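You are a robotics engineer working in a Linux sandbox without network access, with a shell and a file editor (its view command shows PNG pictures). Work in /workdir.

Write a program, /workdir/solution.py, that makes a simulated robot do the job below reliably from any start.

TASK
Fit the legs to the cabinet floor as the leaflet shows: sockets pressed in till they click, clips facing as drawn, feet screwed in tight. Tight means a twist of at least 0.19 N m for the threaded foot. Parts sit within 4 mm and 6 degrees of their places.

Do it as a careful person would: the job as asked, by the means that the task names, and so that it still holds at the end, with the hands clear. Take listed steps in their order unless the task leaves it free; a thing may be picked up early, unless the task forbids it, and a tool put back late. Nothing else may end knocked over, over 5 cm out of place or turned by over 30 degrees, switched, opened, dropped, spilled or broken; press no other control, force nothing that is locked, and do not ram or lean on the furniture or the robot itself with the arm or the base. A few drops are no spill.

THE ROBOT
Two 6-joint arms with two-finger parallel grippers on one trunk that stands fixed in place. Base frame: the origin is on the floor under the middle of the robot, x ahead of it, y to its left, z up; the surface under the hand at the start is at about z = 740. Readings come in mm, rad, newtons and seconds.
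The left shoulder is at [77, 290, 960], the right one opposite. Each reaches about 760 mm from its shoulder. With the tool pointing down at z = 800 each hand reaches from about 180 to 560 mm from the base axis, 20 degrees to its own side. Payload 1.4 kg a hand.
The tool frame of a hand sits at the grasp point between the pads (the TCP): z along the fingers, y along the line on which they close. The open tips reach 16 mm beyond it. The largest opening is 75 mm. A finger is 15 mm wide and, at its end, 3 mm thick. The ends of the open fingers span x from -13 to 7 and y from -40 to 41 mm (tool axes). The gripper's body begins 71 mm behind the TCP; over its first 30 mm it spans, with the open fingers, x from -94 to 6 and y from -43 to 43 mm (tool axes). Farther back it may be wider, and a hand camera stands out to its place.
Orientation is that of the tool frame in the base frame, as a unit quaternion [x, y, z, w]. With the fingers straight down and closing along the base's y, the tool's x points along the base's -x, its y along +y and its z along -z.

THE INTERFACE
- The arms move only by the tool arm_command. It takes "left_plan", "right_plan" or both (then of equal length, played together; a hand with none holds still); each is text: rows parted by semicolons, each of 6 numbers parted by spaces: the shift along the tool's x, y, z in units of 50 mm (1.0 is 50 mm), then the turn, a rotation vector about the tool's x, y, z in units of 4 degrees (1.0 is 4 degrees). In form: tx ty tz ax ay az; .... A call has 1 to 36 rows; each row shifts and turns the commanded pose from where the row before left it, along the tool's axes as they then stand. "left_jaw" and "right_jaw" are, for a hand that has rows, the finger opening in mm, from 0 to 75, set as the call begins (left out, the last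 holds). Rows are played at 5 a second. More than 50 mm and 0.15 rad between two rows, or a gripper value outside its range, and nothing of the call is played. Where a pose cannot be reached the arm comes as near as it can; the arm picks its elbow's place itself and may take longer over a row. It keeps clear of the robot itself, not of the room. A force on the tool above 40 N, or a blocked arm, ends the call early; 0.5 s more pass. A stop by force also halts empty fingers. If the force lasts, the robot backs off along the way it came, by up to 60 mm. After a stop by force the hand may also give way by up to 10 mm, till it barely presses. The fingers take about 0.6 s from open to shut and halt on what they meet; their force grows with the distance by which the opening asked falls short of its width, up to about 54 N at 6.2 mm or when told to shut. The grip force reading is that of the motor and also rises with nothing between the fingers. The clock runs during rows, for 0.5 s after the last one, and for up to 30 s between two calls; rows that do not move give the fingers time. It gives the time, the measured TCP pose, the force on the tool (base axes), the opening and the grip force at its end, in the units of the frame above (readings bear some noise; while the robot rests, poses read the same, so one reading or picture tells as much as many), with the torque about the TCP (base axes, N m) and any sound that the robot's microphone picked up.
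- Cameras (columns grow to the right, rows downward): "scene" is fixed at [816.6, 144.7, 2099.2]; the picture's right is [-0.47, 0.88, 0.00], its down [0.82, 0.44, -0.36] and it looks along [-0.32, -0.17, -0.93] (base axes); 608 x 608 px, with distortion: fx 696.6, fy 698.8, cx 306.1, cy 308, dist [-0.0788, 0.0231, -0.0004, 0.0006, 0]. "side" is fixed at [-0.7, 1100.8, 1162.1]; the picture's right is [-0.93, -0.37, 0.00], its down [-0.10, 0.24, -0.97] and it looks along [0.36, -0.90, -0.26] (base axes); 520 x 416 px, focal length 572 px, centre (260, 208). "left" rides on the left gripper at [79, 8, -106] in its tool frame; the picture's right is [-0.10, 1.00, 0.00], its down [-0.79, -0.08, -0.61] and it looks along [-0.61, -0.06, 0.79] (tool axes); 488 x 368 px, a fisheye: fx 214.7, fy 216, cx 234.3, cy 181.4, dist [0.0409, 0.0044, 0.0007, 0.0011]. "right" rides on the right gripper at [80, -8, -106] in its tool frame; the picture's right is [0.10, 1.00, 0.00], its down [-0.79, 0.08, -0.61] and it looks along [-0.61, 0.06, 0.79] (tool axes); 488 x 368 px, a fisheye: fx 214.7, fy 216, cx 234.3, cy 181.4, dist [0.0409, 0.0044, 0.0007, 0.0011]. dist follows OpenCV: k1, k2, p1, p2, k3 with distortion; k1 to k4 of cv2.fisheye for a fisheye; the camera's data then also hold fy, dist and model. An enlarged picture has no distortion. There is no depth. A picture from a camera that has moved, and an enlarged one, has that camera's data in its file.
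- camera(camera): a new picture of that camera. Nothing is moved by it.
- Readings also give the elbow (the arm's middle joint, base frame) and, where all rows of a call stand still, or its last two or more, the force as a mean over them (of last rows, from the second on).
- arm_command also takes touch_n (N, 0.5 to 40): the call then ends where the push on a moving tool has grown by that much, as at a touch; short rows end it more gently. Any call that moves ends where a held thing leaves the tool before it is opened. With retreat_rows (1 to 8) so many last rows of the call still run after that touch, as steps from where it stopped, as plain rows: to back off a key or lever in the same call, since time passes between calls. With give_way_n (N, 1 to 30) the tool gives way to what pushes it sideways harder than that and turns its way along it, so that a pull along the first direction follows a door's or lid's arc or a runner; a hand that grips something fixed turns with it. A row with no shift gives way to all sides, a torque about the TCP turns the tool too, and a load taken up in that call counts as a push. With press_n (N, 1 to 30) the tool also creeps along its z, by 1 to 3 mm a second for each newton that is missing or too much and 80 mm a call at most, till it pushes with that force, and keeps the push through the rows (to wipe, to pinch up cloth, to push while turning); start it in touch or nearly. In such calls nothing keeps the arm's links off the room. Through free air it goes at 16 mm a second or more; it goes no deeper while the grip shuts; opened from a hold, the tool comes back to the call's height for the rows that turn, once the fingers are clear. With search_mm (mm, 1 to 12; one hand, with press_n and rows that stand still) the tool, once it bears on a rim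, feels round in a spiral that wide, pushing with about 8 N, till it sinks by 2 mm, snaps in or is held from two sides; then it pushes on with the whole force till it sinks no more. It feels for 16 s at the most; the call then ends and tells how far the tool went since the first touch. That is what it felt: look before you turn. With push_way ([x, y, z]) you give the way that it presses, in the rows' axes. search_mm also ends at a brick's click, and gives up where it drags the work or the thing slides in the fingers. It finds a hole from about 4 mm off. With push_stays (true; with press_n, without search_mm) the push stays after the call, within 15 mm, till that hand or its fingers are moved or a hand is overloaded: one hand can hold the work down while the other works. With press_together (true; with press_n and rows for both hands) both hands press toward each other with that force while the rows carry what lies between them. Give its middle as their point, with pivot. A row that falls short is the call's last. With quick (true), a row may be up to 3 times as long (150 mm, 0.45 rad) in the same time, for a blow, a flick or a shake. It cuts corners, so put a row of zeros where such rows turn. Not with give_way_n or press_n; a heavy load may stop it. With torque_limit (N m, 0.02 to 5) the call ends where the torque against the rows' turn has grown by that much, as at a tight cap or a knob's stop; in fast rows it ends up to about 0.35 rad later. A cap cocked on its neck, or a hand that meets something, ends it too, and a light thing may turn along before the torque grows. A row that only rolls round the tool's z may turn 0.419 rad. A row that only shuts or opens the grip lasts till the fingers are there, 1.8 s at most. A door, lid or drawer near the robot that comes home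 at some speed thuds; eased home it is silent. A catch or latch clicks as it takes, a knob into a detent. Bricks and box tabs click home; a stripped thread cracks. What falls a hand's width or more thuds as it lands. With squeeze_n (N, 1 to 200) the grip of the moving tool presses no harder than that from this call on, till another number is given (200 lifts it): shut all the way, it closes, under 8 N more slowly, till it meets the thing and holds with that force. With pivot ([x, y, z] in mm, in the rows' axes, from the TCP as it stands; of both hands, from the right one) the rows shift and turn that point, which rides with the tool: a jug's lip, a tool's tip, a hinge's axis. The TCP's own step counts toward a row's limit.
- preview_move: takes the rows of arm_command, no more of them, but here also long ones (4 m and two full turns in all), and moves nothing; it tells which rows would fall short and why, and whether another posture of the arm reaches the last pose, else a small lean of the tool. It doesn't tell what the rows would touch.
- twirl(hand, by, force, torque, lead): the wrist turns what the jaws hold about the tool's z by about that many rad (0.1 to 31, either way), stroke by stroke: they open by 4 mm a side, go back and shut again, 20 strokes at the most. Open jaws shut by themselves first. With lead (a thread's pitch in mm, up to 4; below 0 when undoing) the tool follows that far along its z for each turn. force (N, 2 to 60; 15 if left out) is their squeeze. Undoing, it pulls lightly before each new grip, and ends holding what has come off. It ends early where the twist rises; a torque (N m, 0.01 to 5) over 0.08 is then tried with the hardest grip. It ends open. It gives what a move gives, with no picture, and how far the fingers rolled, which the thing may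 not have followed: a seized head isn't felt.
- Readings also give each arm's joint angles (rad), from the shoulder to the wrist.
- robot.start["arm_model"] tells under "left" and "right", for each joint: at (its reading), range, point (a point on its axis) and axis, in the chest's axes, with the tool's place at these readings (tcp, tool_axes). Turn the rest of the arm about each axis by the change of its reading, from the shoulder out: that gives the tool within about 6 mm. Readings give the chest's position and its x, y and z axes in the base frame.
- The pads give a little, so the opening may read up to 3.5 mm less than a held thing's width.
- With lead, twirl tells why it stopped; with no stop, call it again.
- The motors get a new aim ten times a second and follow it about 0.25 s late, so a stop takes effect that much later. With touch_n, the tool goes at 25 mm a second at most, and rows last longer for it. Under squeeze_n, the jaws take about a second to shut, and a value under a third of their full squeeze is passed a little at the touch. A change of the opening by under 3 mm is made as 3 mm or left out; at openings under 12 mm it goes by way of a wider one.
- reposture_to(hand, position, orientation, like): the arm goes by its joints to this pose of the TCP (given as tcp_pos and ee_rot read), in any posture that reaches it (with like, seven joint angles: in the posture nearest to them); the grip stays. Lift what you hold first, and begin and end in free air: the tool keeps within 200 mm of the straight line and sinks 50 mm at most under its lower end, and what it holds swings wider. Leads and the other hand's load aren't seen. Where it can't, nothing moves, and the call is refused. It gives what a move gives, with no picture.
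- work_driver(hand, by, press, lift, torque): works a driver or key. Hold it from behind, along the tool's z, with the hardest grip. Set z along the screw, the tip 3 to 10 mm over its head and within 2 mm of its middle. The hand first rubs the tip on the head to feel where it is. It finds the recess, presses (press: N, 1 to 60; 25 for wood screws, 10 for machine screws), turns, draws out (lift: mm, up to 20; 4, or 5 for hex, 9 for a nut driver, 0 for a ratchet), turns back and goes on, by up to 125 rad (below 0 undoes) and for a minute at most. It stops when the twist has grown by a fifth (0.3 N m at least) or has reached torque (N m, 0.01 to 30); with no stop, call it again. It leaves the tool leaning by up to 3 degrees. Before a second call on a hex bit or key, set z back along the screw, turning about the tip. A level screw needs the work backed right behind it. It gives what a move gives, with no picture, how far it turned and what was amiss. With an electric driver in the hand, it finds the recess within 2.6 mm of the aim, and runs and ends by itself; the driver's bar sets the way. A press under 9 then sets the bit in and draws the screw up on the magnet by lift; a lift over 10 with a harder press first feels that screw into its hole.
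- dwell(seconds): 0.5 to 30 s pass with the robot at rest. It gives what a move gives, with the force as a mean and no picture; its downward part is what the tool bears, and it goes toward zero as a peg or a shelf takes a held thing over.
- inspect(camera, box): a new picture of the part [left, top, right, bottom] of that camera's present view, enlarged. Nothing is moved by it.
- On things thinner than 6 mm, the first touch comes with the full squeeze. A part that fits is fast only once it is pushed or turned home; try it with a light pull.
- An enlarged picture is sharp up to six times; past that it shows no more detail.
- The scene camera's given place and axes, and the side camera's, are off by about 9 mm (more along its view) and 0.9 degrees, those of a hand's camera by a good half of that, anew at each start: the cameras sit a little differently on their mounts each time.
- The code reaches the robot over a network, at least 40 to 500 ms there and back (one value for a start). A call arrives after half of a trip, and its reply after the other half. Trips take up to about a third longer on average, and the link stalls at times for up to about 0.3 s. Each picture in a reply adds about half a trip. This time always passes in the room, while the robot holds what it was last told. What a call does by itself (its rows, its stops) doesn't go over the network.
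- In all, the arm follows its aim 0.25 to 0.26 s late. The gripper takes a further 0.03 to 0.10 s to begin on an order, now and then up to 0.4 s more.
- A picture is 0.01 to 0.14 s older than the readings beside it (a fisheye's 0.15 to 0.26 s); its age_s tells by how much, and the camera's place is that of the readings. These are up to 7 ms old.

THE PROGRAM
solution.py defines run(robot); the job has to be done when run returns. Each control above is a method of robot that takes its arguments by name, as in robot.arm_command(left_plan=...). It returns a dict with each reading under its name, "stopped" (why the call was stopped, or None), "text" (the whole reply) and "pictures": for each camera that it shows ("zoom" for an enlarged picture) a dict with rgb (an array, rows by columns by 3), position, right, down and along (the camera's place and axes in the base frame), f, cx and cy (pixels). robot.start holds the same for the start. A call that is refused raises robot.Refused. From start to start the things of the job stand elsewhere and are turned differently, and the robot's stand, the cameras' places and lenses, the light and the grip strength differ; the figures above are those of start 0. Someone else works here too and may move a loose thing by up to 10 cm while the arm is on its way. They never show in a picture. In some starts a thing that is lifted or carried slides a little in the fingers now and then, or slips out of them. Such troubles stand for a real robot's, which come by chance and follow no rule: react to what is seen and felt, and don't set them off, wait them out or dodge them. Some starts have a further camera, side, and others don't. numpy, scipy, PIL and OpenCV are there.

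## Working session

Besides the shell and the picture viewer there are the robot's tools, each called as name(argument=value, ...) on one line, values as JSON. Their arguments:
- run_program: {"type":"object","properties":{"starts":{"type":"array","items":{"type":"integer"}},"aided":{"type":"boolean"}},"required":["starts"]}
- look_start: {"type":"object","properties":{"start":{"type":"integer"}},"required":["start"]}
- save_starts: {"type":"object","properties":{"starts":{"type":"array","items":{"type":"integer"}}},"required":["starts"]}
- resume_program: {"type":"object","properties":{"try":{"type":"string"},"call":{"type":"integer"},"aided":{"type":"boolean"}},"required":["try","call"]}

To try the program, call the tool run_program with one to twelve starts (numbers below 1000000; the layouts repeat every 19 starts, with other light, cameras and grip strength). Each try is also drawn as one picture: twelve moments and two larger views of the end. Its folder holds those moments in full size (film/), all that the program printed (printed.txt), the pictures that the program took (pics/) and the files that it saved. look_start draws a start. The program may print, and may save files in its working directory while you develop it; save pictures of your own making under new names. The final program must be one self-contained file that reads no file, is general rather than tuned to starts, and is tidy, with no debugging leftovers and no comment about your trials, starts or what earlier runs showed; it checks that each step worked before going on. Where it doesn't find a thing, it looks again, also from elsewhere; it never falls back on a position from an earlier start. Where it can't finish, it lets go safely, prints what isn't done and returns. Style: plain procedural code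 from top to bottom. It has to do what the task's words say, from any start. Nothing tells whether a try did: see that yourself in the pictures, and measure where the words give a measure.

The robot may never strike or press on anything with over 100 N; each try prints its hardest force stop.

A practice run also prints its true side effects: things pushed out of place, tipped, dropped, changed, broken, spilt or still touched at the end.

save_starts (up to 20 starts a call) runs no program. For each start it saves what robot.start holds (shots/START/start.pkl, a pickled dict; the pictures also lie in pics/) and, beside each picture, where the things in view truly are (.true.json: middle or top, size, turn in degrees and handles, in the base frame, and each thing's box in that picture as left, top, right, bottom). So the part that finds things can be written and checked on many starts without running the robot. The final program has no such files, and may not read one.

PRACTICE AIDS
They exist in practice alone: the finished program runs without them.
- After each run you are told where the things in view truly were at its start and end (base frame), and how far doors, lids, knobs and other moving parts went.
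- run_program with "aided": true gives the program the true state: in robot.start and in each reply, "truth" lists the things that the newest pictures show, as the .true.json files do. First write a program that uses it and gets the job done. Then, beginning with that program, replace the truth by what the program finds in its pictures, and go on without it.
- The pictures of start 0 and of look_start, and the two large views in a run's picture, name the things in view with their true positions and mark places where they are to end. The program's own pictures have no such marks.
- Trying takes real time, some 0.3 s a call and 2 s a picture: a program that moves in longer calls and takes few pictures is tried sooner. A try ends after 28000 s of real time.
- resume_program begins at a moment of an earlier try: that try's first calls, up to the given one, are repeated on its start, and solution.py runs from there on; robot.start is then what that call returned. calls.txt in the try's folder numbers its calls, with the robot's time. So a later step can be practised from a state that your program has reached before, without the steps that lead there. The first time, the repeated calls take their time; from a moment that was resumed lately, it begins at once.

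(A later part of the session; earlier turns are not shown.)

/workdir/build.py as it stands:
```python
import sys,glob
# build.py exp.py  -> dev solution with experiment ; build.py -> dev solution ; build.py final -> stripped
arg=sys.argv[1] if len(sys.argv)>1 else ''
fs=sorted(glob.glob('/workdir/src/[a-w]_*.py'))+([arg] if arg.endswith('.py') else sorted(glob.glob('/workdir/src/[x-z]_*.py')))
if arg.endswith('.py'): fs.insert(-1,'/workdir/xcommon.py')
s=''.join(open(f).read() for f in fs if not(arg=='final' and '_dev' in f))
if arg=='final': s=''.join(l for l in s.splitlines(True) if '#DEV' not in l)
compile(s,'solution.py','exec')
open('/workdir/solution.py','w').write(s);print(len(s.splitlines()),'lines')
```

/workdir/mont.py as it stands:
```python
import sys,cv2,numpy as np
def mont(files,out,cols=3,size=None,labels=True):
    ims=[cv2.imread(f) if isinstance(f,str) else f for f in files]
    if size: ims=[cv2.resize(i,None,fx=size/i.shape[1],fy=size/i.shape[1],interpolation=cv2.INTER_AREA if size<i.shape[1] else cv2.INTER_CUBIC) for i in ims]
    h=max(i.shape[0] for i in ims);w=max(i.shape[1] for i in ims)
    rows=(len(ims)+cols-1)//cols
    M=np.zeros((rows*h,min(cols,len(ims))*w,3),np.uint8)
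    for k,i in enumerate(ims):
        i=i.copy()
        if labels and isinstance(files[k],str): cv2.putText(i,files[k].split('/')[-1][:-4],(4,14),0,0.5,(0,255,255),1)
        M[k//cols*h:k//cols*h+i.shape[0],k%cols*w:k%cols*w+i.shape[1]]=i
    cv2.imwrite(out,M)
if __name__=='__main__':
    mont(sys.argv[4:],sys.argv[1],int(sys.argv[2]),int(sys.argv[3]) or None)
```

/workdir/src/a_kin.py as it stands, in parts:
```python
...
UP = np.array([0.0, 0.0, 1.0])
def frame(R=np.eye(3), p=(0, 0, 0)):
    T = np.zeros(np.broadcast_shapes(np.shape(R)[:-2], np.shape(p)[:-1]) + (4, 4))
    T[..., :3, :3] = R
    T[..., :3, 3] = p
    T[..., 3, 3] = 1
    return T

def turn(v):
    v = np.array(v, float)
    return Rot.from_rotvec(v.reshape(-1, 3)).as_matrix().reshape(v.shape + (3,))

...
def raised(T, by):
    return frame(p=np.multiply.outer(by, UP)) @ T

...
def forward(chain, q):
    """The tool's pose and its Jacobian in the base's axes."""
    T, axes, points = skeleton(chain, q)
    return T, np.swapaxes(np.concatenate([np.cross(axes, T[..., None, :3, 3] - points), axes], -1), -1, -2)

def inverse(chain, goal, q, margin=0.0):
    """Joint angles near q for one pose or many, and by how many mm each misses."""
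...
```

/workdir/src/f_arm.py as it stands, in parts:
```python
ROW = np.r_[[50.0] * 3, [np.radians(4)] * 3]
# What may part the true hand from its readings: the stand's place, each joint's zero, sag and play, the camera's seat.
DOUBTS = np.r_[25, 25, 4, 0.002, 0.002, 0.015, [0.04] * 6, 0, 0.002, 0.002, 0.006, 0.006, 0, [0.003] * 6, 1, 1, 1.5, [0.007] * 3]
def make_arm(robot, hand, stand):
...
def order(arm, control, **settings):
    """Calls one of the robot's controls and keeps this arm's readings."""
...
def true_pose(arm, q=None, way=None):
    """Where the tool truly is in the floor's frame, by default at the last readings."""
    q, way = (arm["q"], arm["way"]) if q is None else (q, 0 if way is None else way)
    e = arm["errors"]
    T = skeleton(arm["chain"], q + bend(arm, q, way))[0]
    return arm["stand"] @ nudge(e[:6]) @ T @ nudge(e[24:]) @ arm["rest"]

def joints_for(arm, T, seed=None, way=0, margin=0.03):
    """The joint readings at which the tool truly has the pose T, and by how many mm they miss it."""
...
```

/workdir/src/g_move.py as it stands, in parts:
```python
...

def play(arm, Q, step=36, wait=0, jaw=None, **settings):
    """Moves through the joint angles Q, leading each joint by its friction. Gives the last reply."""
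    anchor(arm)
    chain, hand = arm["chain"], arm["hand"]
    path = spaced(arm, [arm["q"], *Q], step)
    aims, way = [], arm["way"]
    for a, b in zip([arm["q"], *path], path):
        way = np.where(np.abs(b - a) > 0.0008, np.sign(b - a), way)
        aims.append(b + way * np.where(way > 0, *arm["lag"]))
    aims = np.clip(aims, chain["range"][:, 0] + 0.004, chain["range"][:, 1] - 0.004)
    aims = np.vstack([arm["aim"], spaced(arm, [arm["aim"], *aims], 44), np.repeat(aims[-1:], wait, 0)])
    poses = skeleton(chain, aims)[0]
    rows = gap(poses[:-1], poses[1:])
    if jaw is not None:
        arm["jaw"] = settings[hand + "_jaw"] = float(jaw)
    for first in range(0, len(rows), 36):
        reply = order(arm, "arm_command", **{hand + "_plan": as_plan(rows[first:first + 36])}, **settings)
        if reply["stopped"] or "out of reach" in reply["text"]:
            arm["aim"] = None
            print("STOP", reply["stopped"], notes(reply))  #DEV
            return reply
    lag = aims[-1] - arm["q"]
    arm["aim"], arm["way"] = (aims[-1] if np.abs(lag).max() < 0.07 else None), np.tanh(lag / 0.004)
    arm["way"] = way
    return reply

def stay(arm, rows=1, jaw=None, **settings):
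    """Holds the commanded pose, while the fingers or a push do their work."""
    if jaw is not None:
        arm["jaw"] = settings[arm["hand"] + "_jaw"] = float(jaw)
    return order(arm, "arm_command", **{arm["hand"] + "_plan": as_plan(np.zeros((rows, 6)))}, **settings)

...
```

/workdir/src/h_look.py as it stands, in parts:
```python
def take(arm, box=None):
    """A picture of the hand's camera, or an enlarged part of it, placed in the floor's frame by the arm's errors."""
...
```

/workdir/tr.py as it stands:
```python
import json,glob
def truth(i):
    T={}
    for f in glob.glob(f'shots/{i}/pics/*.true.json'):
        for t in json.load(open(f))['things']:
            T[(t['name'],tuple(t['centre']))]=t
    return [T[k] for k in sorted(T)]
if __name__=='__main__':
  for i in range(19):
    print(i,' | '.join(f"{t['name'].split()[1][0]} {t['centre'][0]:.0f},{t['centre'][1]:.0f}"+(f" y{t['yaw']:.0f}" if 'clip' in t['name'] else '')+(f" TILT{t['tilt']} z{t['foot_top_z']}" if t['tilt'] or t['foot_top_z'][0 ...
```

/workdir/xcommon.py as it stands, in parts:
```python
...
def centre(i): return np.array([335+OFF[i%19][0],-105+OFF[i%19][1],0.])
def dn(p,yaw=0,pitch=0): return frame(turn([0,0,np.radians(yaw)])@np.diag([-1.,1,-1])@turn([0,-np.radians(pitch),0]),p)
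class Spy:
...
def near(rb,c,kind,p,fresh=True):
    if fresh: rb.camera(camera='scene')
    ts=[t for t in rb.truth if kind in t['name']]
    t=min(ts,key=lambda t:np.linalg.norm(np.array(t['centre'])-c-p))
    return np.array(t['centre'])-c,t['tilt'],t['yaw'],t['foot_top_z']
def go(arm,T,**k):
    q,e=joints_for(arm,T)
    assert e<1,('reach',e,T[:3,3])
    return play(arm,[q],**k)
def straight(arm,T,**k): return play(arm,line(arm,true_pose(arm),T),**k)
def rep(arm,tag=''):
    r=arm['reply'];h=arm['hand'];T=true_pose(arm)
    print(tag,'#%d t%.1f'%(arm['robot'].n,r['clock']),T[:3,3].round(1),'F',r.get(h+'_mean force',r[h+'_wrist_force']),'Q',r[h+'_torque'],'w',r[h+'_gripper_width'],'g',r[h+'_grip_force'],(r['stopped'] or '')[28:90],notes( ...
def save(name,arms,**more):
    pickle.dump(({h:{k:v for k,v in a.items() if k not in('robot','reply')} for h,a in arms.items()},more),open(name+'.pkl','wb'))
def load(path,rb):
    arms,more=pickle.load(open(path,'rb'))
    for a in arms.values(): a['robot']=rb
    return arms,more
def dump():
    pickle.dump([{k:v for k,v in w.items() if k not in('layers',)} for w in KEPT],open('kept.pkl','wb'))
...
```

```bash
cd /workdir && cat > x4.py <<'E'
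def run(robot):
    rb=Spy(robot);c=centre(6)
    arms,m=load('/workdir/runs/013_start6/on.pkl',rb);a=arms['right'];parts=m['parts'];H=m['H'];hole=(-85,-160)
    def both():
        f=near(rb,c,'foot',[-85,-160,900]);t=near(rb,c,'tube',[-85,-160,830],False)
        print('     foot',f[2],f[3],'tube',t[2],t[3],'rel',(f[2]-t[2])%360)
    def spin(T,deg,dz=0): return frame(p=[*hole,dz])@frame(turn([0,0,np.radians(deg)]))@frame(p=[-hole[0],-hole[1],0])@T
    try:
        l=arms['left'];l['errors'][:6]=a['errors'][:6]
        go(l,dn([60,60,960],-10,55),wait=3);take(l);take(l,(144,60,344,260))
        for i,b in enumerate([(130,100,250,220),(230,100,350,220)]):take(l,b)
        go(l,a['stand']@dn([170,520,980],50))
        both()
        for depth in(26,34,42):
            T=raised(H,-depth)
            straight(a,T,step=4,wait=3);rep(a,'down %d'%depth);both()
            # keep the command deep while turning
            for sgn in(-1,1):
                Q=[joints_for(a,spin(T,-90*(f if sgn<0 else 1-f)))[0] for f in np.linspace(0,1,13)[1:]]
                play(a,Q,wait=2);rep(a,'turn %d'%sgn);both()
    finally: dump()
E
python3 build.py x4.py
```

```text
673 lines
```

resume_program(try="013_start6", call=196, aided=true)

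```text
start 6: the program ran to its end; ended at 340 s after 26 calls; force stops 0; side effects: ul foot2 is still touched; picture: runs/014_start6/film.png
truly, at the start (base frame, mm): leg tube middle [517.0, 329.0, 804.0], turned -80.0 degrees; leg tube middle [478.0, -367.0, 804.0], turned -90.0 degrees; leg tube middle [463.0, 300.0, 804.0], turned -9.0 degrees; leg tube middle [544.0, -367.0, 804.0], turned -90.0 degrees; kickboard clip middle [302.0, 256.0, 759.0], turned -96.0 degrees; kickboard clip middle [302.0, -465.0, 759.0], turned -92.0 degrees; kickboard clip middle [399.0, 262.0, 759.0], turned -13.0 degrees; kickboard clip middle [385.0, -466.0, 759.0], turned -84.0 degrees; leg socket middle [315.0, 167.0, 772.0], turned -90.0 degrees; threaded foot middle [472.0, 240.0, 774.0], turned -90.0 degrees; leg socket middle [315.0, -377.0, 772.0], turned -90.0 degrees; threaded foot middle [472.0, -450.0, 774.0], turned -90.0 degrees; leg socket middle [400.0, 167.0, 772.0], turned -90.0 degrees; threaded foot middle [555.0, 240.0, 774.0], turned -90.0 degrees; leg socket middle [400.0, -377.0, 772.0], turned -90.0 degrees; threaded foot middle [555.0, -450.0, 774.0], turned -90.0 degrees
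truly, at the end (base frame, mm): leg tube middle [517.0, 329.0, 804.0], turned -80.0 degrees; leg tube middle [349.0, -265.0, 826.0], turned -50.0 degrees; leg tube middle [463.0, 300.0, 804.0], turned -9.0 degrees; leg tube middle [520.0, -264.0, 826.0], turned -86.0 degrees; kickboard clip middle [302.0, 256.0, 759.0], turned -96.0 degrees; kickboard clip middle [302.0, -465.0, 759.0], turned -92.0 degrees; kickboard clip middle [399.0, 263.0, 759.0], turned -13.0 degrees; kickboard clip middle [385.0, -466.0, 759.0], turned -84.0 degrees; leg socket middle [315.0, 167.0, 772.0], turned -90.0 degrees; threaded foot middle [472.0, 240.0, 774.0], turned -90.0 degrees; leg socket middle [350.0, -265.0, 779.0], turned -89.0 degrees; threaded foot middle [348.0, -265.0, 882.0], turned -25.0 degrees; leg socket middle [400.0, 167.0, 772.0], turned -90.0 degrees; threaded foot middle [555.0, 240.0, 774.0], turned -90.0 degrees; leg socket middle [520.0, -265.0, 779.0], turned -89.0 degrees; threaded foot middle [555.0, -450.0, 774.0], turned -90.0 degrees
     foot -25.0 [861.0, 906.0] tube -87.0 [774.0, 879.0] rel 62.0
down 26 #8 t293.1 [ -84.3 -159.6  901.8] F [3.66, 0.49, 10.25] Q [0.13, 0.07, 0.03] w 54.8 g 53.9  []
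     foot -25.0 [861.0, 905.0] tube -87.0 [774.0, 879.0] rel 62.0
turn -1 #10 t299.8 [ -84.6 -160.2  901.5] F [4.05, 0.24, 5.42] Q [0.0, 0.07, 0.08] w 54.8 g 53.9  []
     foot -114.0 [860.0, 905.0] tube -152.0 [774.0, 879.0] rel 38.0
turn 1 #12 t306.3 [ -85.  -158.8  901.5] F [4.02, 0.47, 4.41] Q [-0.02, 0.05, -0.06] w 54.8 g 54.1  []
     foot -25.0 [860.0, 905.0] tube -63.0 [774.0, 879.0] rel 38.0
down 34 #14 t309.0 [ -85.  -158.7  901.1] F [2.49, 1.65, 14.19] Q [0.18, 0.12, -0.03] w 54.8 g 53.9  []
     foot -25.0 [860.0, 905.0] tube -62.0 [774.0, 879.0] rel 37.0
turn -1 #16 t315.5 [ -85.8 -160.3  900.2] F [3.69, -0.1, 8.82] Q [-0.07, 0.13, 0.08] w 54.8 g 54.2  []
     foot -114.0 [859.0, 905.0] tube -73.0 [774.0, 879.0] rel 319.0
turn 1 #18 t322.1 [ -86.2 -158.7  901. ] F [2.86, 0.68, 9.12] Q [-0.01, 0.12, -0.08] w 54.8 g 53.7  []
     foot -26.0 [860.0, 905.0] tube -56.0 [774.0, 879.0] rel 30.0
down 42 #20 t325.1 [ -85.8 -159.1  900.3] F [0.57, 1.53, 17.02] Q [0.2, 0.19, -0.02] w 54.8 g 53.8  []
     foot -25.0 [860.0, 905.0] tube -56.0 [773.0, 879.0] rel 31.0
turn -1 #23 t332.7 [ -85.9 -160.2  899.8] F [3.06, -0.41, 13.64] Q [-0.15, 0.24, 0.06] w 54.8 g 53.8  []
     foot -115.0 [859.0, 904.0] tube -65.0 [773.0, 879.0] rel 310.0
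turn 1 #25 t339.2 [ -86.7 -158.8  900.4] F [3.04, 0.53, 13.52] Q [-0.02, 0.21, -0.11] w 54.8 g 53.7  []
     foot -26.0 [860.0, 905.0] tube -50.0 [773.0, 879.0] rel 24.0
```

```bash
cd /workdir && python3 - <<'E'
from dev import *
K=pickle.load(open('runs/014_start6/kept.pkl','rb'))
mont([cv2.rotate(k['rgb'][...,::-1].copy(),cv2.ROTATE_180) for k in K],'v/k4.png',2,560)
E
```

```text
(no output)
```

View /workdir/v/k4.png

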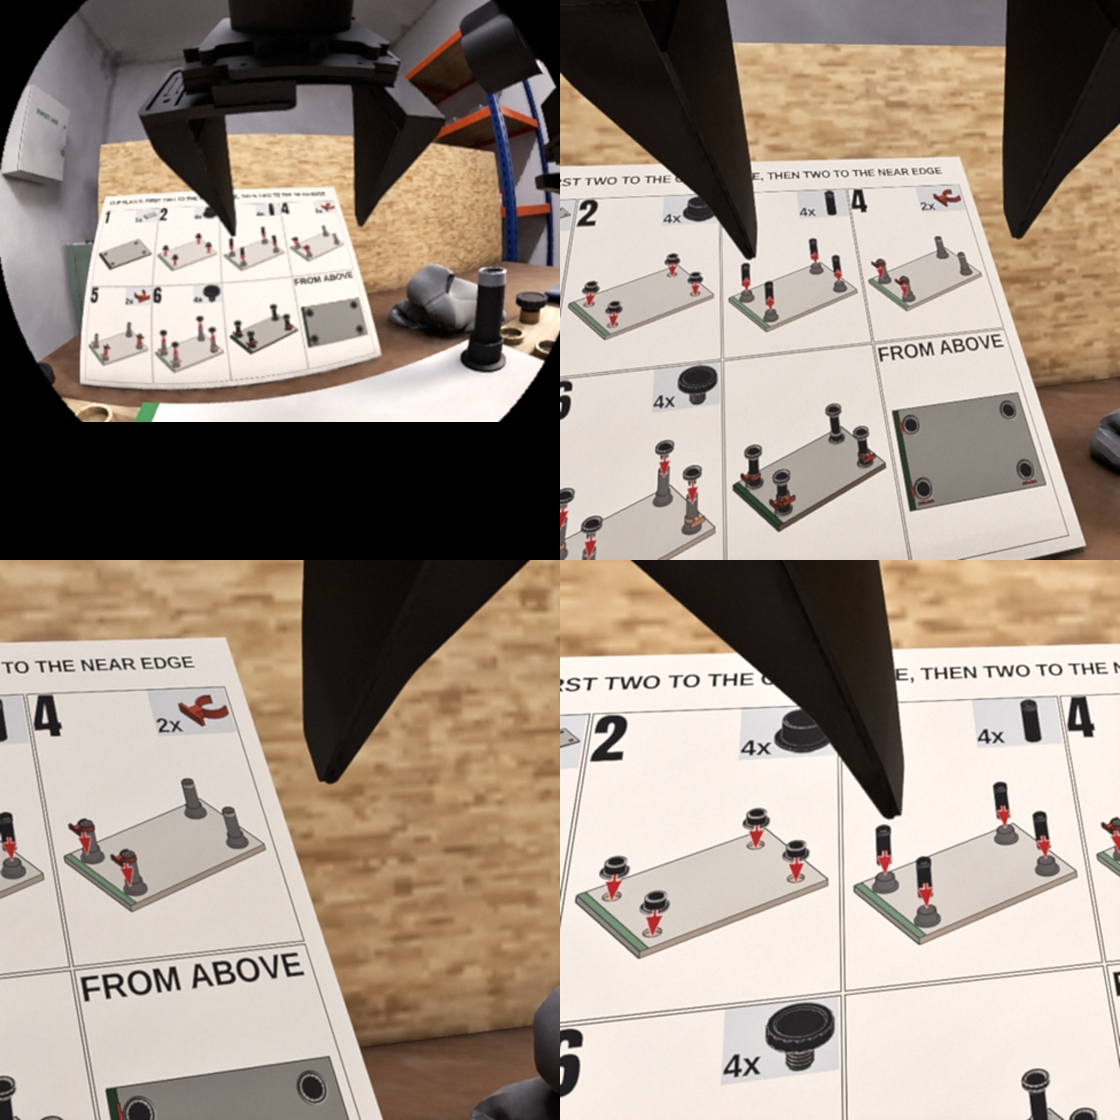

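```bash
cd /workdir
cat > an14.py <<'E'
from dev import *
import types
s,L=pickle.load(open('runs/010_start13/log.pkl','rb'))
rb=types.SimpleNamespace(start=s);h='right'
arm=make_arm(rb,h,np.eye(4));X=[];Y=[];Qs=[]
for n,k,r in L:
    if 'command' in r and h+'_plan' in k:
        rb.x=lambda:r;order(arm,'x');lag=inverse(arm['chain'],r['command'],arm['q'])[0]-arm['q']
        J=forward(arm['chain'],arm['q'])[1].copy();J[:3]/=1000
        X.append(lag);Y.append(J.T@np.r_[r[h+'_wrist_force'],r[h+'_torque']]);Qs.append(arm['q'])
X=np.array(X);Y=np.array(Y)
for j in range(6):
    p=np.polyfit(X[:,j],Y[:,j],1);print(j,p,np.std(Y[:,j]-np.polyval(p,X[:,j])).round(3),np.percentile(Y[:,j],[5,50,95]))
E
python3 an14.py
```

```text
0 [-16.7   -0.01] 0.24 [-0.34  0.    0.39]
1 [31.94  0.25] 0.466 [-1.04  0.17  1.27]
2 [-120.93    0.22] 0.749 [-2.5  -0.21  2.48]
3 [40.82  0.18] 1.409 [-1.93 -0.11  1.97]
4 [-6.43 -0.01] 0.103 [-0.24 -0.01  0.13]
5 [-3.48  0.02] 0.169 [-0.23  0.02  0.3 ]
```

```bash
cd /workdir && cat > an14.py <<'E'
from dev import *
import types
s,L=pickle.load(open('runs/010_start13/log.pkl','rb'))
rb=types.SimpleNamespace(start=s);h='right'
arm=make_arm(rb,h,np.eye(4));A=[];Y=[];lags=[]
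for n,k,r in L:
    if 'command' in r and h+'_plan' in k:
        rb.x=lambda:r;order(arm,'x');lag=inverse(arm['chain'],r['command'],arm['q'])[0]-arm['q']
        J=forward(arm['chain'],arm['q'])[1].copy();J[:3]/=1000
        A.append(J);lags.append(lag);Y.append(np.r_[r.get(h+'_mean force',r[h+'_wrist_force']),r[h+'_torque']])
A=np.array(A);Y=np.array(Y);lags=np.array(lags)
for name,M in(('full',np.linalg.inv(np.swapaxes(A,1,2))),('pinvF',np.concatenate([np.linalg.pinv(np.swapaxes(A[:,:3],1,2)),np.linalg.pinv(np.swapaxes(A[:,3:],1,2))],1))):
    D=M*lags[:,None,:]
    for sl in(slice(0,3),slice(3,6)):
        k,res=np.linalg.lstsq(D[:,sl].reshape(-1,6),Y[:,sl].ravel(),rcond=None)[:2]
        print(name,k,np.sqrt(res/Y[:,sl].size),Y[:,sl].std())
print(np.c_[lags*1e3,Y][:14].round(2))
E
python3 an14.py
```

```text
full [-31.81 -36.3  -29.57   1.91  -3.07  -0.5 ] [0.92] 3.6664113547476123
full [-0.19  0.01  0.11 -3.14 -3.9  -3.58] [0.03] 0.05674664224335825
pinvF [ -34.44  -17.81 -204.05   -8.99   -8.26    5.69] [1.58] 3.6664113547476123
pinvF [ -2.98  -0.26  -1.09 -14.94  -5.01  -7.41] [0.03] 0.05674664224335825
[[ -1.23 -15.78   7.83  16.59 -10.28   9.88   2.26  -3.57   1.28  -0.08  -0.01   0.07]
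 [ -1.28  14.16  -8.16   3.56   6.38 -11.61  -5.65  -0.62  -2.     0.06  -0.07  -0.04]
 [ -0.98  10.42  16.6  -17.84   6.48 -10.26   0.59   0.18   1.7   -0.02   0.07  -0.03]
 [  1.37 -21.09   3.25   2.63   6.74  -6.91  -0.58   0.1   -1.69   0.11  -0.01  -0.03]
 [  5.79 -24.26  13.55 -13.9  -10.59  -8.56   5.32   1.18   0.63  -0.11   0.02  -0.04]
 [  0.04  17.46 -11.81  -0.4   10.85  11.67  -6.26   1.24  -2.29   0.02  -0.05   0.06]
 [  1.98  28.02 -19.99   6.15   7.45  10.46  -6.49  -0.59  -1.98   0.03  -0.09   0.03]
 [  6.82 -26.37  16.44   7.63  10.63  15.29   5.61   0.82   1.11   0.05  -0.08   0.04]
 [  1.95 -19.03   5.97  -5.71 -12.15 -10.9    5.21  -0.44   0.3   -0.07   0.05  -0.03]
 [ -1.83  22.4  -20.45  10.71  12.69 -11.64  -5.65   1.9   -1.82   0.04  -0.06  -0.04]
 [  7.73  20.   -14.04 -20.8  -11.3  -13.12  -7.6    0.52  -1.37  -0.07   0.12  -0.07]
 [ -5.32 -23.29  13.31  11.62  12.08  11.04   5.62  -1.19   0.42   0.02  -0.07   0.09]
 [ -2.68  16.32 -18.19 -12.69   8.93   6.57  -5.52  -1.24  -1.11   0.03   0.1    0.05]
 [  4.03  18.02 -11.54  16.77 -12.17 -10.19  -6.77   4.28  -2.06  -0.07   0.    -0.07]]
```

```bash
cd /workdir && python3 - <<'E'
s=open('src/g_move.py').read()
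s=s.replace('''def play(arm, Q, step=36, wait=0, jaw=None, **settings):
    """Moves through the joint angles Q, leading each joint by its friction. Gives the last reply."""''','''def play(arm, Q, step=36, wait=0, jaw=None, push=(0, 0, 0), twist=0.0, **settings):
    """Moves through the joint angles Q, leading each joint by its friction and by its share of a push and a twist."""''')
s=s.replace('''    aims = np.clip(aims, chain["range"][:, 0] + 0.004''','''    load = np.r_[np.asarray(push) @ arm["stand"][:3, :3] / 1000, twist * UP]
    aims = np.array(aims) + load @ forward(chain, path)[1] / STIFFNESS
    aims = np.clip(aims, chain["range"][:, 0] + 0.004''')
s=s.replace('''    lag = aims[-1] - arm["q"]
    arm["aim"], arm["way"] = (aims[-1] if np.abs(lag).max() < 0.07 else None), np.tanh(lag / 0.004)
    arm["way"] = way
''','''    arm["aim"], arm["way"] = aims[-1], way
''')
open('src/g_move.py','w').write(s)
s=open('src/f_arm.py').read()
s=s.replace("# What may part","STIFFNESS = np.array([80.0, 80.0, 80.0, 10.0, 10.0, 10.0])\n# What may part")
open('src/f_arm.py','w').write(s)
E
cat > x5.py <<'E'
def run(robot):
    rb=Spy(robot);c=centre(6)
    arms,m=load('/workdir/runs/013_start6/on.pkl',rb);a=arms['right'];parts=m['parts'];H=m['H'];hole=(-85,-160)
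    def both():
        f=near(rb,c,'foot',[-85,-160,900]);t=near(rb,c,'tube',[-85,-160,830],False)
        print('     foot',f[2],f[3],'tube',t[2],t[3],'rel',(f[2]-t[2])%360,'lag',((a['aim']-a['q'])*1e3).round())
    def spin(T,deg,dz=0): return frame(p=[*hole,dz])@frame(turn([0,0,np.radians(deg)]))@frame(p=[-hole[0],-hole[1],0])@T
    try:
        T=raised(H,-18)
        for k in range(12):
            if k: T=raised(T,z-T[2,3])
            Q=[joints_for(a,spin(T,-120*f))[0] for f in np.linspace(0,1,17)]
            play(a,Q,step=44,wait=2,push=(0,0,-27));rep(a,'turn');both()
            z=true_pose(a)[2,3]+1.5
            T=raised(T,z-T[2,3]);Q=[joints_for(a,spin(T,-120*f))[0] for f in np.linspace(1,0,17)]
            play(a,Q[:1],wait=1);stay(a,1,jaw=70)
            play(a,Q,step=44,wait=1);stay(a,1,jaw=0)
            save('s%d'%rb.n,arms,parts=parts,H=H)
        take(a,(124,81,344,301))
    finally: dump()
E
python3 build.py x5.py
```

```text
673 lines
```

resume_program(try="013_start6", call=196, aided=true)

```text
start 6: the program ran to its end; ended at 449 s after 73 calls; force stops 0; side effects: ul foot2 is still touched; picture: runs/015_start6/film.png
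truly, at the start (base frame, mm): leg tube middle [517.0, 329.0, 804.0], turned -80.0 degrees; leg tube middle [478.0, -367.0, 804.0], turned -90.0 degrees; leg tube middle [463.0, 300.0, 804.0], turned -9.0 degrees; leg tube middle [544.0, -367.0, 804.0], turned -90.0 degrees; kickboard clip middle [302.0, 256.0, 759.0], turned -96.0 degrees; kickboard clip middle [302.0, -465.0, 759.0], turned -92.0 degrees; kickboard clip middle [399.0, 262.0, 759.0], turned -13.0 degrees; kickboard clip middle [385.0, -466.0, 759.0], turned -84.0 degrees; leg socket middle [315.0, 167.0, 772.0], turned -90.0 degrees; threaded foot middle [472.0, 240.0, 774.0], turned -90.0 degrees; leg socket middle [315.0, -377.0, 772.0], turned -90.0 degrees; threaded foot middle [472.0, -450.0, 774.0], turned -90.0 degrees; leg socket middle [400.0, 167.0, 772.0], turned -90.0 degrees; threaded foot middle [555.0, 240.0, 774.0], turned -90.0 degrees; leg socket middle [400.0, -377.0, 772.0], turned -90.0 degrees; threaded foot middle [555.0, -450.0, 774.0], turned -90.0 degrees
truly, at the end (base frame, mm): leg tube middle [517.0, 329.0, 804.0], turned -80.0 degrees; leg tube middle [350.0, -265.0, 827.0], turned -103.0 degrees; leg tube middle [463.0, 300.0, 804.0], turned -9.0 degrees; leg tube middle [520.0, -264.0, 826.0], turned -86.0 degrees; kickboard clip middle [302.0, 256.0, 759.0], turned -96.0 degrees; kickboard clip middle [302.0, -465.0, 759.0], turned -92.0 degrees; kickboard clip middle [399.0, 263.0, 759.0], turned -13.0 degrees; kickboard clip middle [385.0, -466.0, 759.0], turned -84.0 degrees; leg socket middle [315.0, 167.0, 772.0], turned -90.0 degrees; threaded foot middle [472.0, 240.0, 774.0], turned -90.0 degrees; leg socket middle [350.0, -265.0, 779.0], turned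 -90.0 degrees; threaded foot middle [350.0, -265.0, 871.0], turned -22.0 degrees; leg socket middle [400.0, 167.0, 772.0], turned -90.0 degrees; threaded foot middle [555.0, 240.0, 774.0], turned -90.0 degrees; leg socket middle [520.0, -265.0, 779.0], turned -89.0 degrees; threaded foot middle [555.0, -450.0, 774.0], turned -90.0 degrees
turn #1 t279.4 [ -87.7 -161.5  897.1] F [2.12, 0.42, 21.93] Q [0.14, 0.06, 0.09] w 55.1 g 54.1  []
     foot -145.0 [859.0, 904.0] tube -92.0 [773.0, 879.0] rel 307.0 lag [ -8.  69.  70.  -7. 112.  13.]
turn #7 t293.7 [ -89.9 -162.   893.7] F [2.21, 0.15, 22.67] Q [0.02, 0.12, 0.09] w 54.1 g 54.5  []
     foot 95.0 [857.0, 903.0] tube -98.0 [773.0, 879.0] rel 193.0 lag [ -8.  72.  68. -14.  86.  12.]
turn #13 t307.9 [ -89.  -161.1  890.2] F [2.31, 0.7, 22.85] Q [0.12, 0.06, 0.06] w 54.8 g 54.0  []
     foot -25.0 [856.0, 901.0] tube -103.0 [773.0, 879.0] rel 78.0 lag [-10.  74.  65.  -7. 112.  11.]
turn #19 t322.5 [ -90.2 -161.5  886.4] F [2.32, 0.14, 22.13] Q [-0.01, 0.13, 0.08] w 54.8 g 54.0  []
     foot -144.0 [855.0, 901.0] tube -109.0 [773.0, 879.0] rel 325.0 lag [ -9.  74.  64. -10.  88.  13.]
turn #25 t337.3 [ -88.6 -160.8  882.6] F [1.65, 0.71, 22.56] Q [0.16, 0.02, 0.09] w 54.1 g 54.0  []
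     foot 96.0 [854.0, 899.0] tube -114.0 [773.0, 879.0] rel 210.0 lag [-11.  69.  68.  -8. 112.  14.]
turn #31 t351.8 [ -88.5 -160.4  878.8] F [1.49, 0.98, 21.94] Q [0.1, 0.02, 0.13] w 54.5 g 54.3  []
     foot -23.0 [853.0, 897.0] tube -119.0 [773.0, 879.0] rel 96.0 lag [-13.  73.  64.  -3. 110.  10.]
turn #37 t366.3 [ -89.7 -161.1  874.7] F [2.09, -0.02, 22.59] Q [0.0, 0.09, 0.07] w 54.5 g 54.1  []
     foot -143.0 [851.0, 897.0] tube -125.0 [773.0, 879.0] rel 342.0 lag [-10.  69.  66. -11.  89.  10.]
turn #43 t380.8 [ -90.2 -161.3  870.8] F [2.32, 0.38, 22.35] Q [-0.02, 0.13, 0.09] w 53.5 g 53.4  []
     foot 97.0 [850.0, 895.0] tube -130.0 [773.0, 879.0] rel 227.0 lag [-9. 73. 61. -8. 88. 11.]
turn #49 t395.3 [ -88.4 -160.8  866.7] F [1.72, 0.62, 22.3] Q [0.18, 0.02, 0.11] w 53.5 g 54.1  []
     foot -23.0 [849.0, 893.0] tube -136.0 [773.0, 879.0] rel 113.0 lag [-11.  70.  63.  -3. 111.  10.]
turn #55 t409.7 [ -89.8 -160.9  862.8] F [2.51, 0.01, 22.36] Q [-0.02, 0.12, 0.16] w 53.5 g 53.7  []
     foot -142.0 [848.0, 894.0] tube 137.0 [773.0, 879.0] rel 81.0 lag [-11.  73.  60.  -3.  88.  22.]
turn #61 t424.4 [ -89.5 -161.4  859.8] F [2.25, 0.11, 22.93] Q [0.01, 0.14, 0.16] w 52.5 g 53.8  []
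     foot 98.0 [848.0, 893.0] tube 17.0 [773.0, 879.0] rel 81.0 lag [-9. 74. 62. -7. 88. 22.]
turn #67 t439.0 [ -89.4 -161.7  857.4] F [2.05, -0.14, 23.41] Q [-0.02, 0.1, 0.14] w 52.5 g 53.6  []
     foot -22.0 [848.0, 894.0] tube -103.0 [773.0, 879.0] rel 81.0 lag [-10.  74.  64. -10.  86.  23.]
```

```bash
cd /workdir
cat > x6.py <<'E'
def run(robot):
    rb=Spy(robot);c=centre(6)
    arms,m=load('/workdir/runs/015_start6/s60.pkl',rb);a=arms['right'];parts=m['parts'];H=m['H'];hole=(-85,-160)
    def both():
        f=near(rb,c,'foot',[-85,-160,900]);t=near(rb,c,'tube',[-85,-160,830],False);s=near(rb,c,'socket',[-85,-160,780],False)
        print('     foot',f[2],f[3],'tube',t[1:3],'sock',s[1:],'rel',(f[2]-t[2])%360,'lag',((a['aim']-a['q'])*1e3).round())
    def spin(T,deg,dz=0): return frame(p=[*hole,dz])@frame(turn([0,0,np.radians(deg)]))@frame(p=[-hole[0],-hole[1],0])@T
    try:
        stay(a,1,jaw=70)
        T=raised(H,888-H[2,3]);straight(a,T,wait=2);stay(a,1,jaw=0);stay(a,1)
        ang=0
        for side in(0,4,8,12):
            F=(side,0,-18)
            play(a,[joints_for(a,spin(T,-ang))[0]],wait=2,push=F);rep(a,'side %d'%side);both()
            for k in range(3):
                ang+=8
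                play(a,[joints_for(a,spin(T,-ang))[0]],step=10,wait=2,push=F);rep(a,' turn');both()
        play(a,[joints_for(a,spin(T,-ang))[0]],wait=2);stay(a,3,jaw=70);rep(a,'open');both()
    finally: dump()
E
python3 build.py x6.py
```

```text
672 lines
```

resume_program(try="015_start6", call=256, aided=true)

```text
start 6: the program ran to its end; ended at 469 s after 39 calls; force stops 0; side effects: none; picture: runs/016_start6/film.png
truly, at the start (base frame, mm): leg tube middle [517.0, 329.0, 804.0], turned -80.0 degrees; leg tube middle [478.0, -367.0, 804.0], turned -90.0 degrees; leg tube middle [463.0, 300.0, 804.0], turned -9.0 degrees; leg tube middle [544.0, -367.0, 804.0], turned -90.0 degrees; kickboard clip middle [302.0, 256.0, 759.0], turned -96.0 degrees; kickboard clip middle [302.0, -465.0, 759.0], turned -92.0 degrees; kickboard clip middle [399.0, 262.0, 759.0], turned -13.0 degrees; kickboard clip middle [385.0, -466.0, 759.0], turned -84.0 degrees; leg socket middle [315.0, 167.0, 772.0], turned -90.0 degrees; threaded foot middle [472.0, 240.0, 774.0], turned -90.0 degrees; leg socket middle [315.0, -377.0, 772.0], turned -90.0 degrees; threaded foot middle [472.0, -450.0, 774.0], turned -90.0 degrees; leg socket middle [400.0, 167.0, 772.0], turned -90.0 degrees; threaded foot middle [555.0, 240.0, 774.0], turned -90.0 degrees; leg socket middle [400.0, -377.0, 772.0], turned -90.0 degrees; threaded foot middle [555.0, -450.0, 774.0], turned -90.0 degrees
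truly, at the end (base frame, mm): leg tube middle [517.0, 329.0, 804.0], turned -80.0 degrees; leg tube middle [352.0, -264.0, 826.0], turned 41.0 degrees; leg tube middle [463.0, 300.0, 804.0], turned -9.0 degrees; leg tube middle [521.0, -264.0, 826.0], turned -86.0 degrees; kickboard clip middle [303.0, 256.0, 759.0], turned -96.0 degrees; kickboard clip middle [302.0, -465.0, 759.0], turned -92.0 degrees; kickboard clip middle [399.0, 263.0, 759.0], turned -13.0 degrees; kickboard clip middle [386.0, -466.0, 759.0], turned -84.0 degrees; leg socket middle [315.0, 167.0, 772.0], turned -90.0 degrees; threaded foot middle [472.0, 240.0, 774.0], turned -90.0 degrees; leg socket middle [351.0, -265.0, 779.0], turned -90.0 degrees; threaded foot middle [352.0, -264.0, 871.0], turned 121.0 degrees; leg socket middle [400.0, 167.0, 772.0], turned -90.0 degrees; threaded foot middle [555.0, 240.0, 774.0], turned -90.0 degrees; leg socket middle [521.0, -264.0, 779.0], turned -89.0 degrees; threaded foot middle [555.0, -450.0, 774.0], turned -90.0 degrees
] F [-6.26, 0.14, 17.78] Q [0.0, 0.19, 0.09] w 54.5 g 53.7  []
     foot 178.0 [849.0, 893.0] tube (1, 97.0) sock (0, -90.0, [759.0, 800.0]) rel 81.0 lag [ -14.   70.   13. -143.   -3.   15.]
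 turn #19 t444.4 [ -82.2 -158.8  887.2] F [0.74, 0.25, 16.62] Q [-0.02, 0.25, 0.1] w 54.5 g 54.1  []
     foot 170.0 [849.0, 893.0] tube (0, 88.0) sock (0, -90.0, [759.0, 800.0]) rel 82.0 lag [ -15.   43.   30. -133.    2.   14.]
side 8 #21 t446.4 [ -79.8 -158.9  887.4] F [-8.81, -1.09, 17.33] Q [-0.01, 0.42, 0.05] w 54.5 g 53.8  []
     foot 170.0 [848.0, 893.0] tube (1, 88.0) sock (0, -90.0, [759.0, 800.0]) rel 82.0 lag [ -15.   71.   -5. -229.    6.    9.]
 turn #23 t449.1 [ -79.8 -159.7  887.2] F [-2.37, 0.44, 16.65] Q [-0.09, 0.35, 0.11] w 54.5 g 53.8  []
     foot 162.0 [849.0, 893.0] tube (1, 80.0) sock (0, -90.0, [759.0, 800.0]) rel 82.0 lag [ -15.   37.   18. -221.   12.   20.]
 turn #25 t451.7 [ -79.9 -160.6  887.1] F [-0.96, 0.56, 17.17] Q [-0.12, 0.52, 0.12] w 54.5 g 53.9  []
     foot 154.0 [848.0, 893.0] tube (1, 72.0) sock (0, -90.0, [759.0, 800.0]) rel 82.0 lag [ -14.   42.   13. -212.   16.   27.]
 turn #27 t454.4 [ -79.6 -161.2  887.1] F [-1.95, -0.1, 16.97] Q [-0.06, 0.37, 0.13] w 54.5 g 53.8  []
     foot 146.0 [848.0, 894.0] tube (1, 64.0) sock (0, -90.0, [759.0, 800.0]) rel 82.0 lag [ -14.   40.   16. -209.   19.   30.]
side 12 #29 t456.3 [ -77.1 -161.4  887.3] F [-11.78, -0.18, 17.56] Q [-0.16, 0.62, 0.03] w 54.5 g 53.7  []
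     foot 145.0 [848.0, 894.0] tube (2, 64.0) sock (0, -90.0, [759.0, 800.0]) rel 81.0 lag [ -13.   63.  -14. -312.   22.   30.]
 turn #31 t459.0 [ -77.8 -162.3  887.4] F [-3.38, 0.44, 17.04] Q [-0.14, 0.76, 0.15] w 54.5 g 53.7  []
     foot 137.0 [848.0, 894.0] tube (2, 56.0) sock (0, -90.0, [759.0, 800.0]) rel 81.0 lag [ -14.   32.    7. -301.   24.   42.]
 turn #33 t461.6 [ -77.8 -163.2  887.3] F [-4.54, 0.38, 17.4] Q [-0.2, 0.66, 0.16] w 54.5 g 53.7  []
     foot 130.0 [848.0, 894.0] tube (2, 49.0) sock (0, -90.0, [759.0, 800.0]) rel 81.0 lag [ -12.   30.   10. -295.   27.   55.]
 turn #35 t464.5 [ -78.4 -163.4  887.2] F [-5.13, -0.28, 17.43] Q [-0.15, 0.67, 0.18] w 54.5 g 53.8  []
     foot 122.0 [848.0, 894.0] tube (2, 41.0) sock (0, -90.0, [759.0, 800.0]) rel 81.0 lag [ -16.   32.    9. -287.   23.   53.]
open #38 t468.7 [ -86.5 -159.4  886.7] F [0.25, 0.33, 2.78] Q [-0.04, -0.03, 0.01] w 70.3 g 0.0  []
     foot 121.0 [849.0, 893.0] tube (0, 41.0) sock (0, -90.0, [759.0, 800.0]) rel 80.0 lag [-7. 18.  0. 18. -9.  5.]
```

```bash
cd /workdir && sed -i 's/twist=0.0, \*\*settings/twist=(0, 0, 0), **settings/; s/twist \* UP\]/np.asarray(twist) @ arm["stand"][:3, :3]]/' src/g_move.py && cat > x6.py <<'E'
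def run(robot):
    rb=Spy(robot);c=centre(6)
    arms,m=load('/workdir/runs/015_start6/s60.pkl',rb);a=arms['right'];parts=m['parts'];H=m['H'];hole=(-85,-160)
    def both():
        f=near(rb,c,'foot',[-85,-160,900]);t=near(rb,c,'tube',[-85,-160,830],False);s=near(rb,c,'socket',[-85,-160,780],False)
        print('     foot',f[2],f[3],'tube',t[1:3],'sock',s[0],s[2],'rel',(f[2]-t[2])%360,'lag',((a['aim']-a['q'])*1e3).round())
    def spin(T,deg,dz=0): return frame(p=[*hole,dz])@frame(turn([0,0,np.radians(deg)]))@frame(p=[-hole[0],-hole[1],0])@T
    try:
      for side,M in((2,0.3),(3,0.6),(4,1.0)):
        stay(a,1,jaw=70)
        T=dn([*hole,888],25);straight(a,T,wait=2,step=44);stay(a,1,jaw=0);stay(a,1)
        ang=0
        k=dict(push=(0,side,-15),twist=(-M,0,0))
        play(a,[joints_for(a,spin(T,-ang))[0]],wait=2,**k);rep(a,'side %d'%side);both()
        for i in range(4):
            ang+=8
            play(a,[joints_for(a,spin(T,-ang))[0]],step=10,wait=2,**k);rep(a,' turn');both()
        play(a,[a['q']],wait=2);stay(a,3,jaw=70);rep(a,'open');both()
    finally: dump()
E
python3 build.py x6.py
```

```text
672 lines
```

resume_program(try="015_start6", call=256, aided=true)

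```text
start 6: the program ran to its end; ended at 487 s after 51 calls; force stops 0; side effects: none; picture: runs/017_start6/film.png
truly, at the start (base frame, mm): leg tube middle [517.0, 329.0, 804.0], turned -80.0 degrees; leg tube middle [478.0, -367.0, 804.0], turned -90.0 degrees; leg tube middle [463.0, 300.0, 804.0], turned -9.0 degrees; leg tube middle [544.0, -367.0, 804.0], turned -90.0 degrees; kickboard clip middle [302.0, 256.0, 759.0], turned -96.0 degrees; kickboard clip middle [302.0, -465.0, 759.0], turned -92.0 degrees; kickboard clip middle [399.0, 262.0, 759.0], turned -13.0 degrees; kickboard clip middle [385.0, -466.0, 759.0], turned -84.0 degrees; leg socket middle [315.0, 167.0, 772.0], turned -90.0 degrees; threaded foot middle [472.0, 240.0, 774.0], turned -90.0 degrees; leg socket middle [315.0, -377.0, 772.0], turned -90.0 degrees; threaded foot middle [472.0, -450.0, 774.0], turned -90.0 degrees; leg socket middle [400.0, 167.0, 772.0], turned -90.0 degrees; threaded foot middle [555.0, 240.0, 774.0], turned -90.0 degrees; leg socket middle [400.0, -377.0, 772.0], turned -90.0 degrees; threaded foot middle [555.0, -450.0, 774.0], turned -90.0 degrees
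truly, at the end (base frame, mm): leg tube middle [517.0, 329.0, 804.0], turned -80.0 degrees; leg tube middle [350.0, -265.0, 826.0], turned 41.0 degrees; leg tube middle [463.0, 300.0, 804.0], turned -9.0 degrees; leg tube middle [520.0, -264.0, 826.0], turned -86.0 degrees; kickboard clip middle [302.0, 256.0, 759.0], turned -96.0 degrees; kickboard clip middle [302.0, -465.0, 759.0], turned -92.0 degrees; kickboard clip middle [399.0, 263.0, 759.0], turned -13.0 degrees; kickboard clip middle [385.0, -466.0, 759.0], turned -84.0 degrees; leg socket middle [315.0, 167.0, 772.0], turned -90.0 degrees; threaded foot middle [472.0, 240.0, 774.0], turned -90.0 degrees; leg socket middle [350.0, -264.0, 779.0], turned -90.0 degrees; threaded foot middle [350.0, -265.0, 871.0], turned 123.0 degrees; leg socket middle [400.0, 167.0, 772.0], turned -90.0 degrees; threaded foot middle [555.0, 240.0, 774.0], turned -90.0 degrees; leg socket middle [520.0, -265.0, 779.0], turned -89.0 degrees; threaded foot middle [555.0, -450.0, 774.0], turned -90.0 degrees
l 82.0 lag [ -2.  64.  17. -65. -16.  -5.]
 turn #24 t452.2 [ -85.4 -157.2  886.7] F [-3.0, -0.36, 13.28] Q [0.03, 0.01, 0.07] w 54.8 g 54.0  []
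     foot 178.0 [849.0, 893.0] tube (1, 97.0) sock [ -85. -159.  779.] -90.0 rel 81.0 lag [-10.  63.  17. -46. -21.  18.]
 turn #26 t454.8 [ -85.4 -157.7  886.9] F [-2.84, 0.34, 14.28] Q [0.01, -0.02, 0.04] w 54.8 g 53.7  []
     foot 170.0 [849.0, 893.0] tube (1, 89.0) sock [ -85. -159.  779.] -90.0 rel 81.0 lag [ -9.  64.  17. -47. -15.  19.]
 turn #28 t457.4 [ -85.2 -157.9  886.9] F [1.14, 0.95, 10.54] Q [-0.05, 0.0, 0.07] w 54.8 g 54.2  []
     foot 162.0 [849.0, 893.0] tube (1, 81.0) sock [ -85. -159.  779.] -90.0 rel 81.0 lag [ -9.  27.  19. -47.  -9.  14.]
 turn #30 t460.1 [ -86.4 -158.4  886.5] F [3.03, 0.6, 13.27] Q [-0.04, -0.01, 0.09] w 54.8 g 53.8  []
     foot 154.0 [848.0, 893.0] tube (1, 73.0) sock [ -85. -159.  779.] -90.0 rel 81.0 lag [-10.  36.  35. -36.  -4.  18.]
open #33 t463.6 [ -90.2 -158.1  886.7] F [4.51, 0.46, 0.28] Q [-0.03, -0.01, 0.05] w 70.0 g 0.1  []
     foot 154.0 [849.0, 893.0] tube (0, 73.0) sock [ -85. -159.  779.] -90.0 rel 81.0 lag [ -7. -14.  -2.  11. -12.   3.]
side 4 #39 t471.8 [ -84.9 -157.3  886.5] F [-3.38, -1.03, 13.05] Q [0.1, 0.03, 0.08] w 54.5 g 53.8  []
     foot 154.0 [849.0, 893.0] tube (0, 73.0) sock [ -85. -159.  779.] -90.0 rel 81.0 lag [ -1.  60.  21. -67.   1.  -2.]
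 turn #41 t474.5 [ -85.6 -156.9  886.4] F [-3.37, -0.2, 14.16] Q [0.11, 0.09, 0.11] w 54.5 g 54.2  []
     foot 146.0 [848.0, 894.0] tube (1, 65.0) sock [ -85. -159.  779.] -90.0 rel 81.0 lag [-13.  63.  16. -65. -10.  11.]
 turn #43 t477.1 [ -85.5 -157.4  886.4] F [-2.3, 0.47, 14.27] Q [0.05, 0.1, 0.08] w 54.5 g 54.1  []
     foot 139.0 [848.0, 894.0] tube (1, 57.0) sock [ -85. -159.  779.] -90.0 rel 82.0 lag [-12.  64.  16. -65.  -3.  14.]
 turn #45 t479.8 [ -85.4 -157.8  886.7] F [1.92, 1.54, 10.42] Q [0.05, 0.13, 0.05] w 54.5 g 54.6  []
     foot 131.0 [848.0, 894.0] tube (1, 49.0) sock [ -85. -159.  779.] -90.0 rel 82.0 lag [ -9.  28.  17. -66.   8.  16.]
 turn #47 t482.5 [ -85.3 -157.6  886.7] F [3.03, 0.91, 11.06] Q [0.04, 0.17, 0.04] w 54.5 g 54.0  []
     foot 123.0 [848.0, 894.0] tube (1, 41.0) sock [ -85. -159.  779.] -90.0 rel 82.0 lag [-12.  26.  20. -66.  12.  16.]
open #50 t486.2 [ -84.2 -156.3  888.4] F [1.69, 0.22, -1.49] Q [-0.03, 0.06, 0.05] w 69.6 g 0.0  []
     foot 123.0 [849.0, 893.0] tube (0, 41.0) sock [ -85. -159.  779.] -90.0 rel 82.0 lag [ -7. -18. -14.  -8.  -8.   5.]
```

```bash
cd /workdir && head -22 runs/017_start6/printed.txt | cut -c1-200
```

```text
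side 2 #5 t427.0 [ -84.4 -156.   886.4] F [-3.11, -0.34, 12.17] Q [0.05, 0.0, -0.06] w 54.1 g 53.7  []
     foot -143.0 [849.0, 893.0] tube (1, 136.0) sock [ -85. -160.  779.] -90.0 rel 81.0 lag [ -5.  64.  16. -40.  -2. -13.]
 turn #7 t429.6 [ -85.  -156.1  886.5] F [-3.28, -0.31, 13.8] Q [0.14, 0.0, 0.08] w 54.1 g 54.5  []
     foot -150.0 [848.0, 894.0] tube (1, 128.0) sock [ -85. -160.  779.] -90.0 rel 82.0 lag [-12.  65.  14. -42.  -3.  11.]
 turn #9 t432.2 [ -84.4 -156.4  886.6] F [-2.57, -0.45, 13.91] Q [0.04, 0.0, 0.1] w 54.1 g 53.7  []
     foot -158.0 [848.0, 894.0] tube (1, 120.0) sock [ -85. -160.  779.] -90.0 rel 82.0 lag [-13.  60.  21. -47. -21.  16.]
 turn #11 t434.9 [ -84.  -156.7  887.2] F [2.7, 0.05, 10.42] Q [-0.03, 0.02, 0.07] w 54.1 g 54.4  []
     foot -166.0 [848.0, 894.0] tube (1, 112.0) sock [ -85. -160.  779.] -90.0 rel 82.0 lag [-12.  24.  24. -47. -15.  15.]
 turn #13 t437.6 [ -85.1 -157.2  886.8] F [3.61, 0.3, 12.79] Q [0.0, 0.0, 0.1] w 54.1 g 53.6  []
     foot -174.0 [848.0, 894.0] tube (1, 104.0) sock [ -85. -159.  779.] -90.0 rel 82.0 lag [-12.  34.  38. -35.  -9.  14.]
open #16 t441.2 [ -87.2 -156.4  887.9] F [5.06, 0.17, 0.35] Q [-0.06, -0.01, 0.06] w 70.0 g 0.1  []
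     foot -175.0 [849.0, 893.0] tube (0, 104.0) sock [ -85. -159.  779.] -90.0 rel 81.0 lag [ -9. -14.   3.  11. -12.   5.]
side 3 #22 t449.6 [ -85.  -156.8  886.6] F [-3.18, -0.92, 12.25] Q [-0.05, 0.03, 0.06] w 54.8 g 54.0  []
     foot -174.0 [849.0, 893.0] tube (0, 104.0) sock [ -85. -159.  779.] -90.0 rel 82.0 lag [ -2.  64.  17. -65. -16.  -5.]
 turn #24 t452.2 [ -85.4 -157.2  886.7] F [-3.0, -0.36, 13.28] Q [0.03, 0.01, 0.07] w 54.8 g 54.0  []
     foot 178.0 [849.0, 893.0] tube (1, 97.0) sock [ -85. -159.  779.] -90.0 rel 81.0 lag [-10.  63.  17. -46. -21.  18.]
 turn #26 t454.8 [ -85.4 -157.7  886.9] F [-2.84, 0.34, 14.28] Q [0.01, -0.02, 0.04] w 54.8 g 53.7  []
     foot 170.0 [849.0, 893.0] tube (1, 89.0) sock [ -85. -159.  779.] -90.0 rel 81.0 lag [ -9.  64.  17. -47. -15.  19.]
 turn #28 t457.4 [ -85.2 -157.9  886.9] F [1.14, 0.95, 10.54] Q [-0.05, 0.0, 0.07] w 54.8 g 54.2  []
     foot 162.0 [849.0, 893.0] tube (1, 81.0) sock [ -85. -159.  779.] -90.0 rel 81.0 lag [ -9.  27.  19. -47.  -9.  14.]
 turn #30 t460.1 [ -86.4 -158.4  886.5] F [3.03, 0.6, 13.27] Q [-0.04, -0.01, 0.09] w 54.8 g 53.8  []
     foot 154.0 [848.0, 893.0] tube (1, 73.0) sock [ -85. -159.  779.] -90.0 rel 81.0 lag [-10.  36.  35. -36.  -4.  18.]
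```

```bash
cd /workdir && cat > x6.py <<'E'
def run(robot):
    rb=Spy(robot);c=centre(6)
    arms,m=load('/workdir/runs/015_start6/s60.pkl',rb);a=arms['right'];parts=m['parts'];H=m['H'];hole=(-85,-160)
    def both():
        f=near(rb,c,'foot',[-85,-160,900]);t=near(rb,c,'tube',[-85,-160,830],False);s=near(rb,c,'socket',[-85,-160,780],False)
        print('     foot',f[2],f[3],'tube',t[1:3],'sock',s[0],s[2],'rel',(f[2]-t[2])%360,'lag',((a['aim']-a['q'])*1e3).round())
    try:
      for side,M in((3,0.3),(5,0.6),(7,1.0)):
        stay(a,1,jaw=70)
        T=dn([*hole,888],25);straight(a,T,wait=2,step=44);stay(a,1,jaw=0);stay(a,1)
        k=dict(push=(0,side,-15),twist=(-M,0,0))
        for i in range(4):
            a['way']=np.zeros(6);play(a,[a['q']],wait=1,**k)
        rep(a,'side %d'%side);both()
        T=true_pose(a)
        for i in range(1,5):
            play(a,[joints_for(a,T@frame(turn([0,0,np.radians(8*i)])))[0]],step=10,wait=2,**k);rep(a,' turn');both()
        play(a,[a['q']],wait=2);stay(a,3,jaw=70);rep(a,'open');both()
    finally: dump()
E
python3 build.py x6.py
```

```text
672 lines
```

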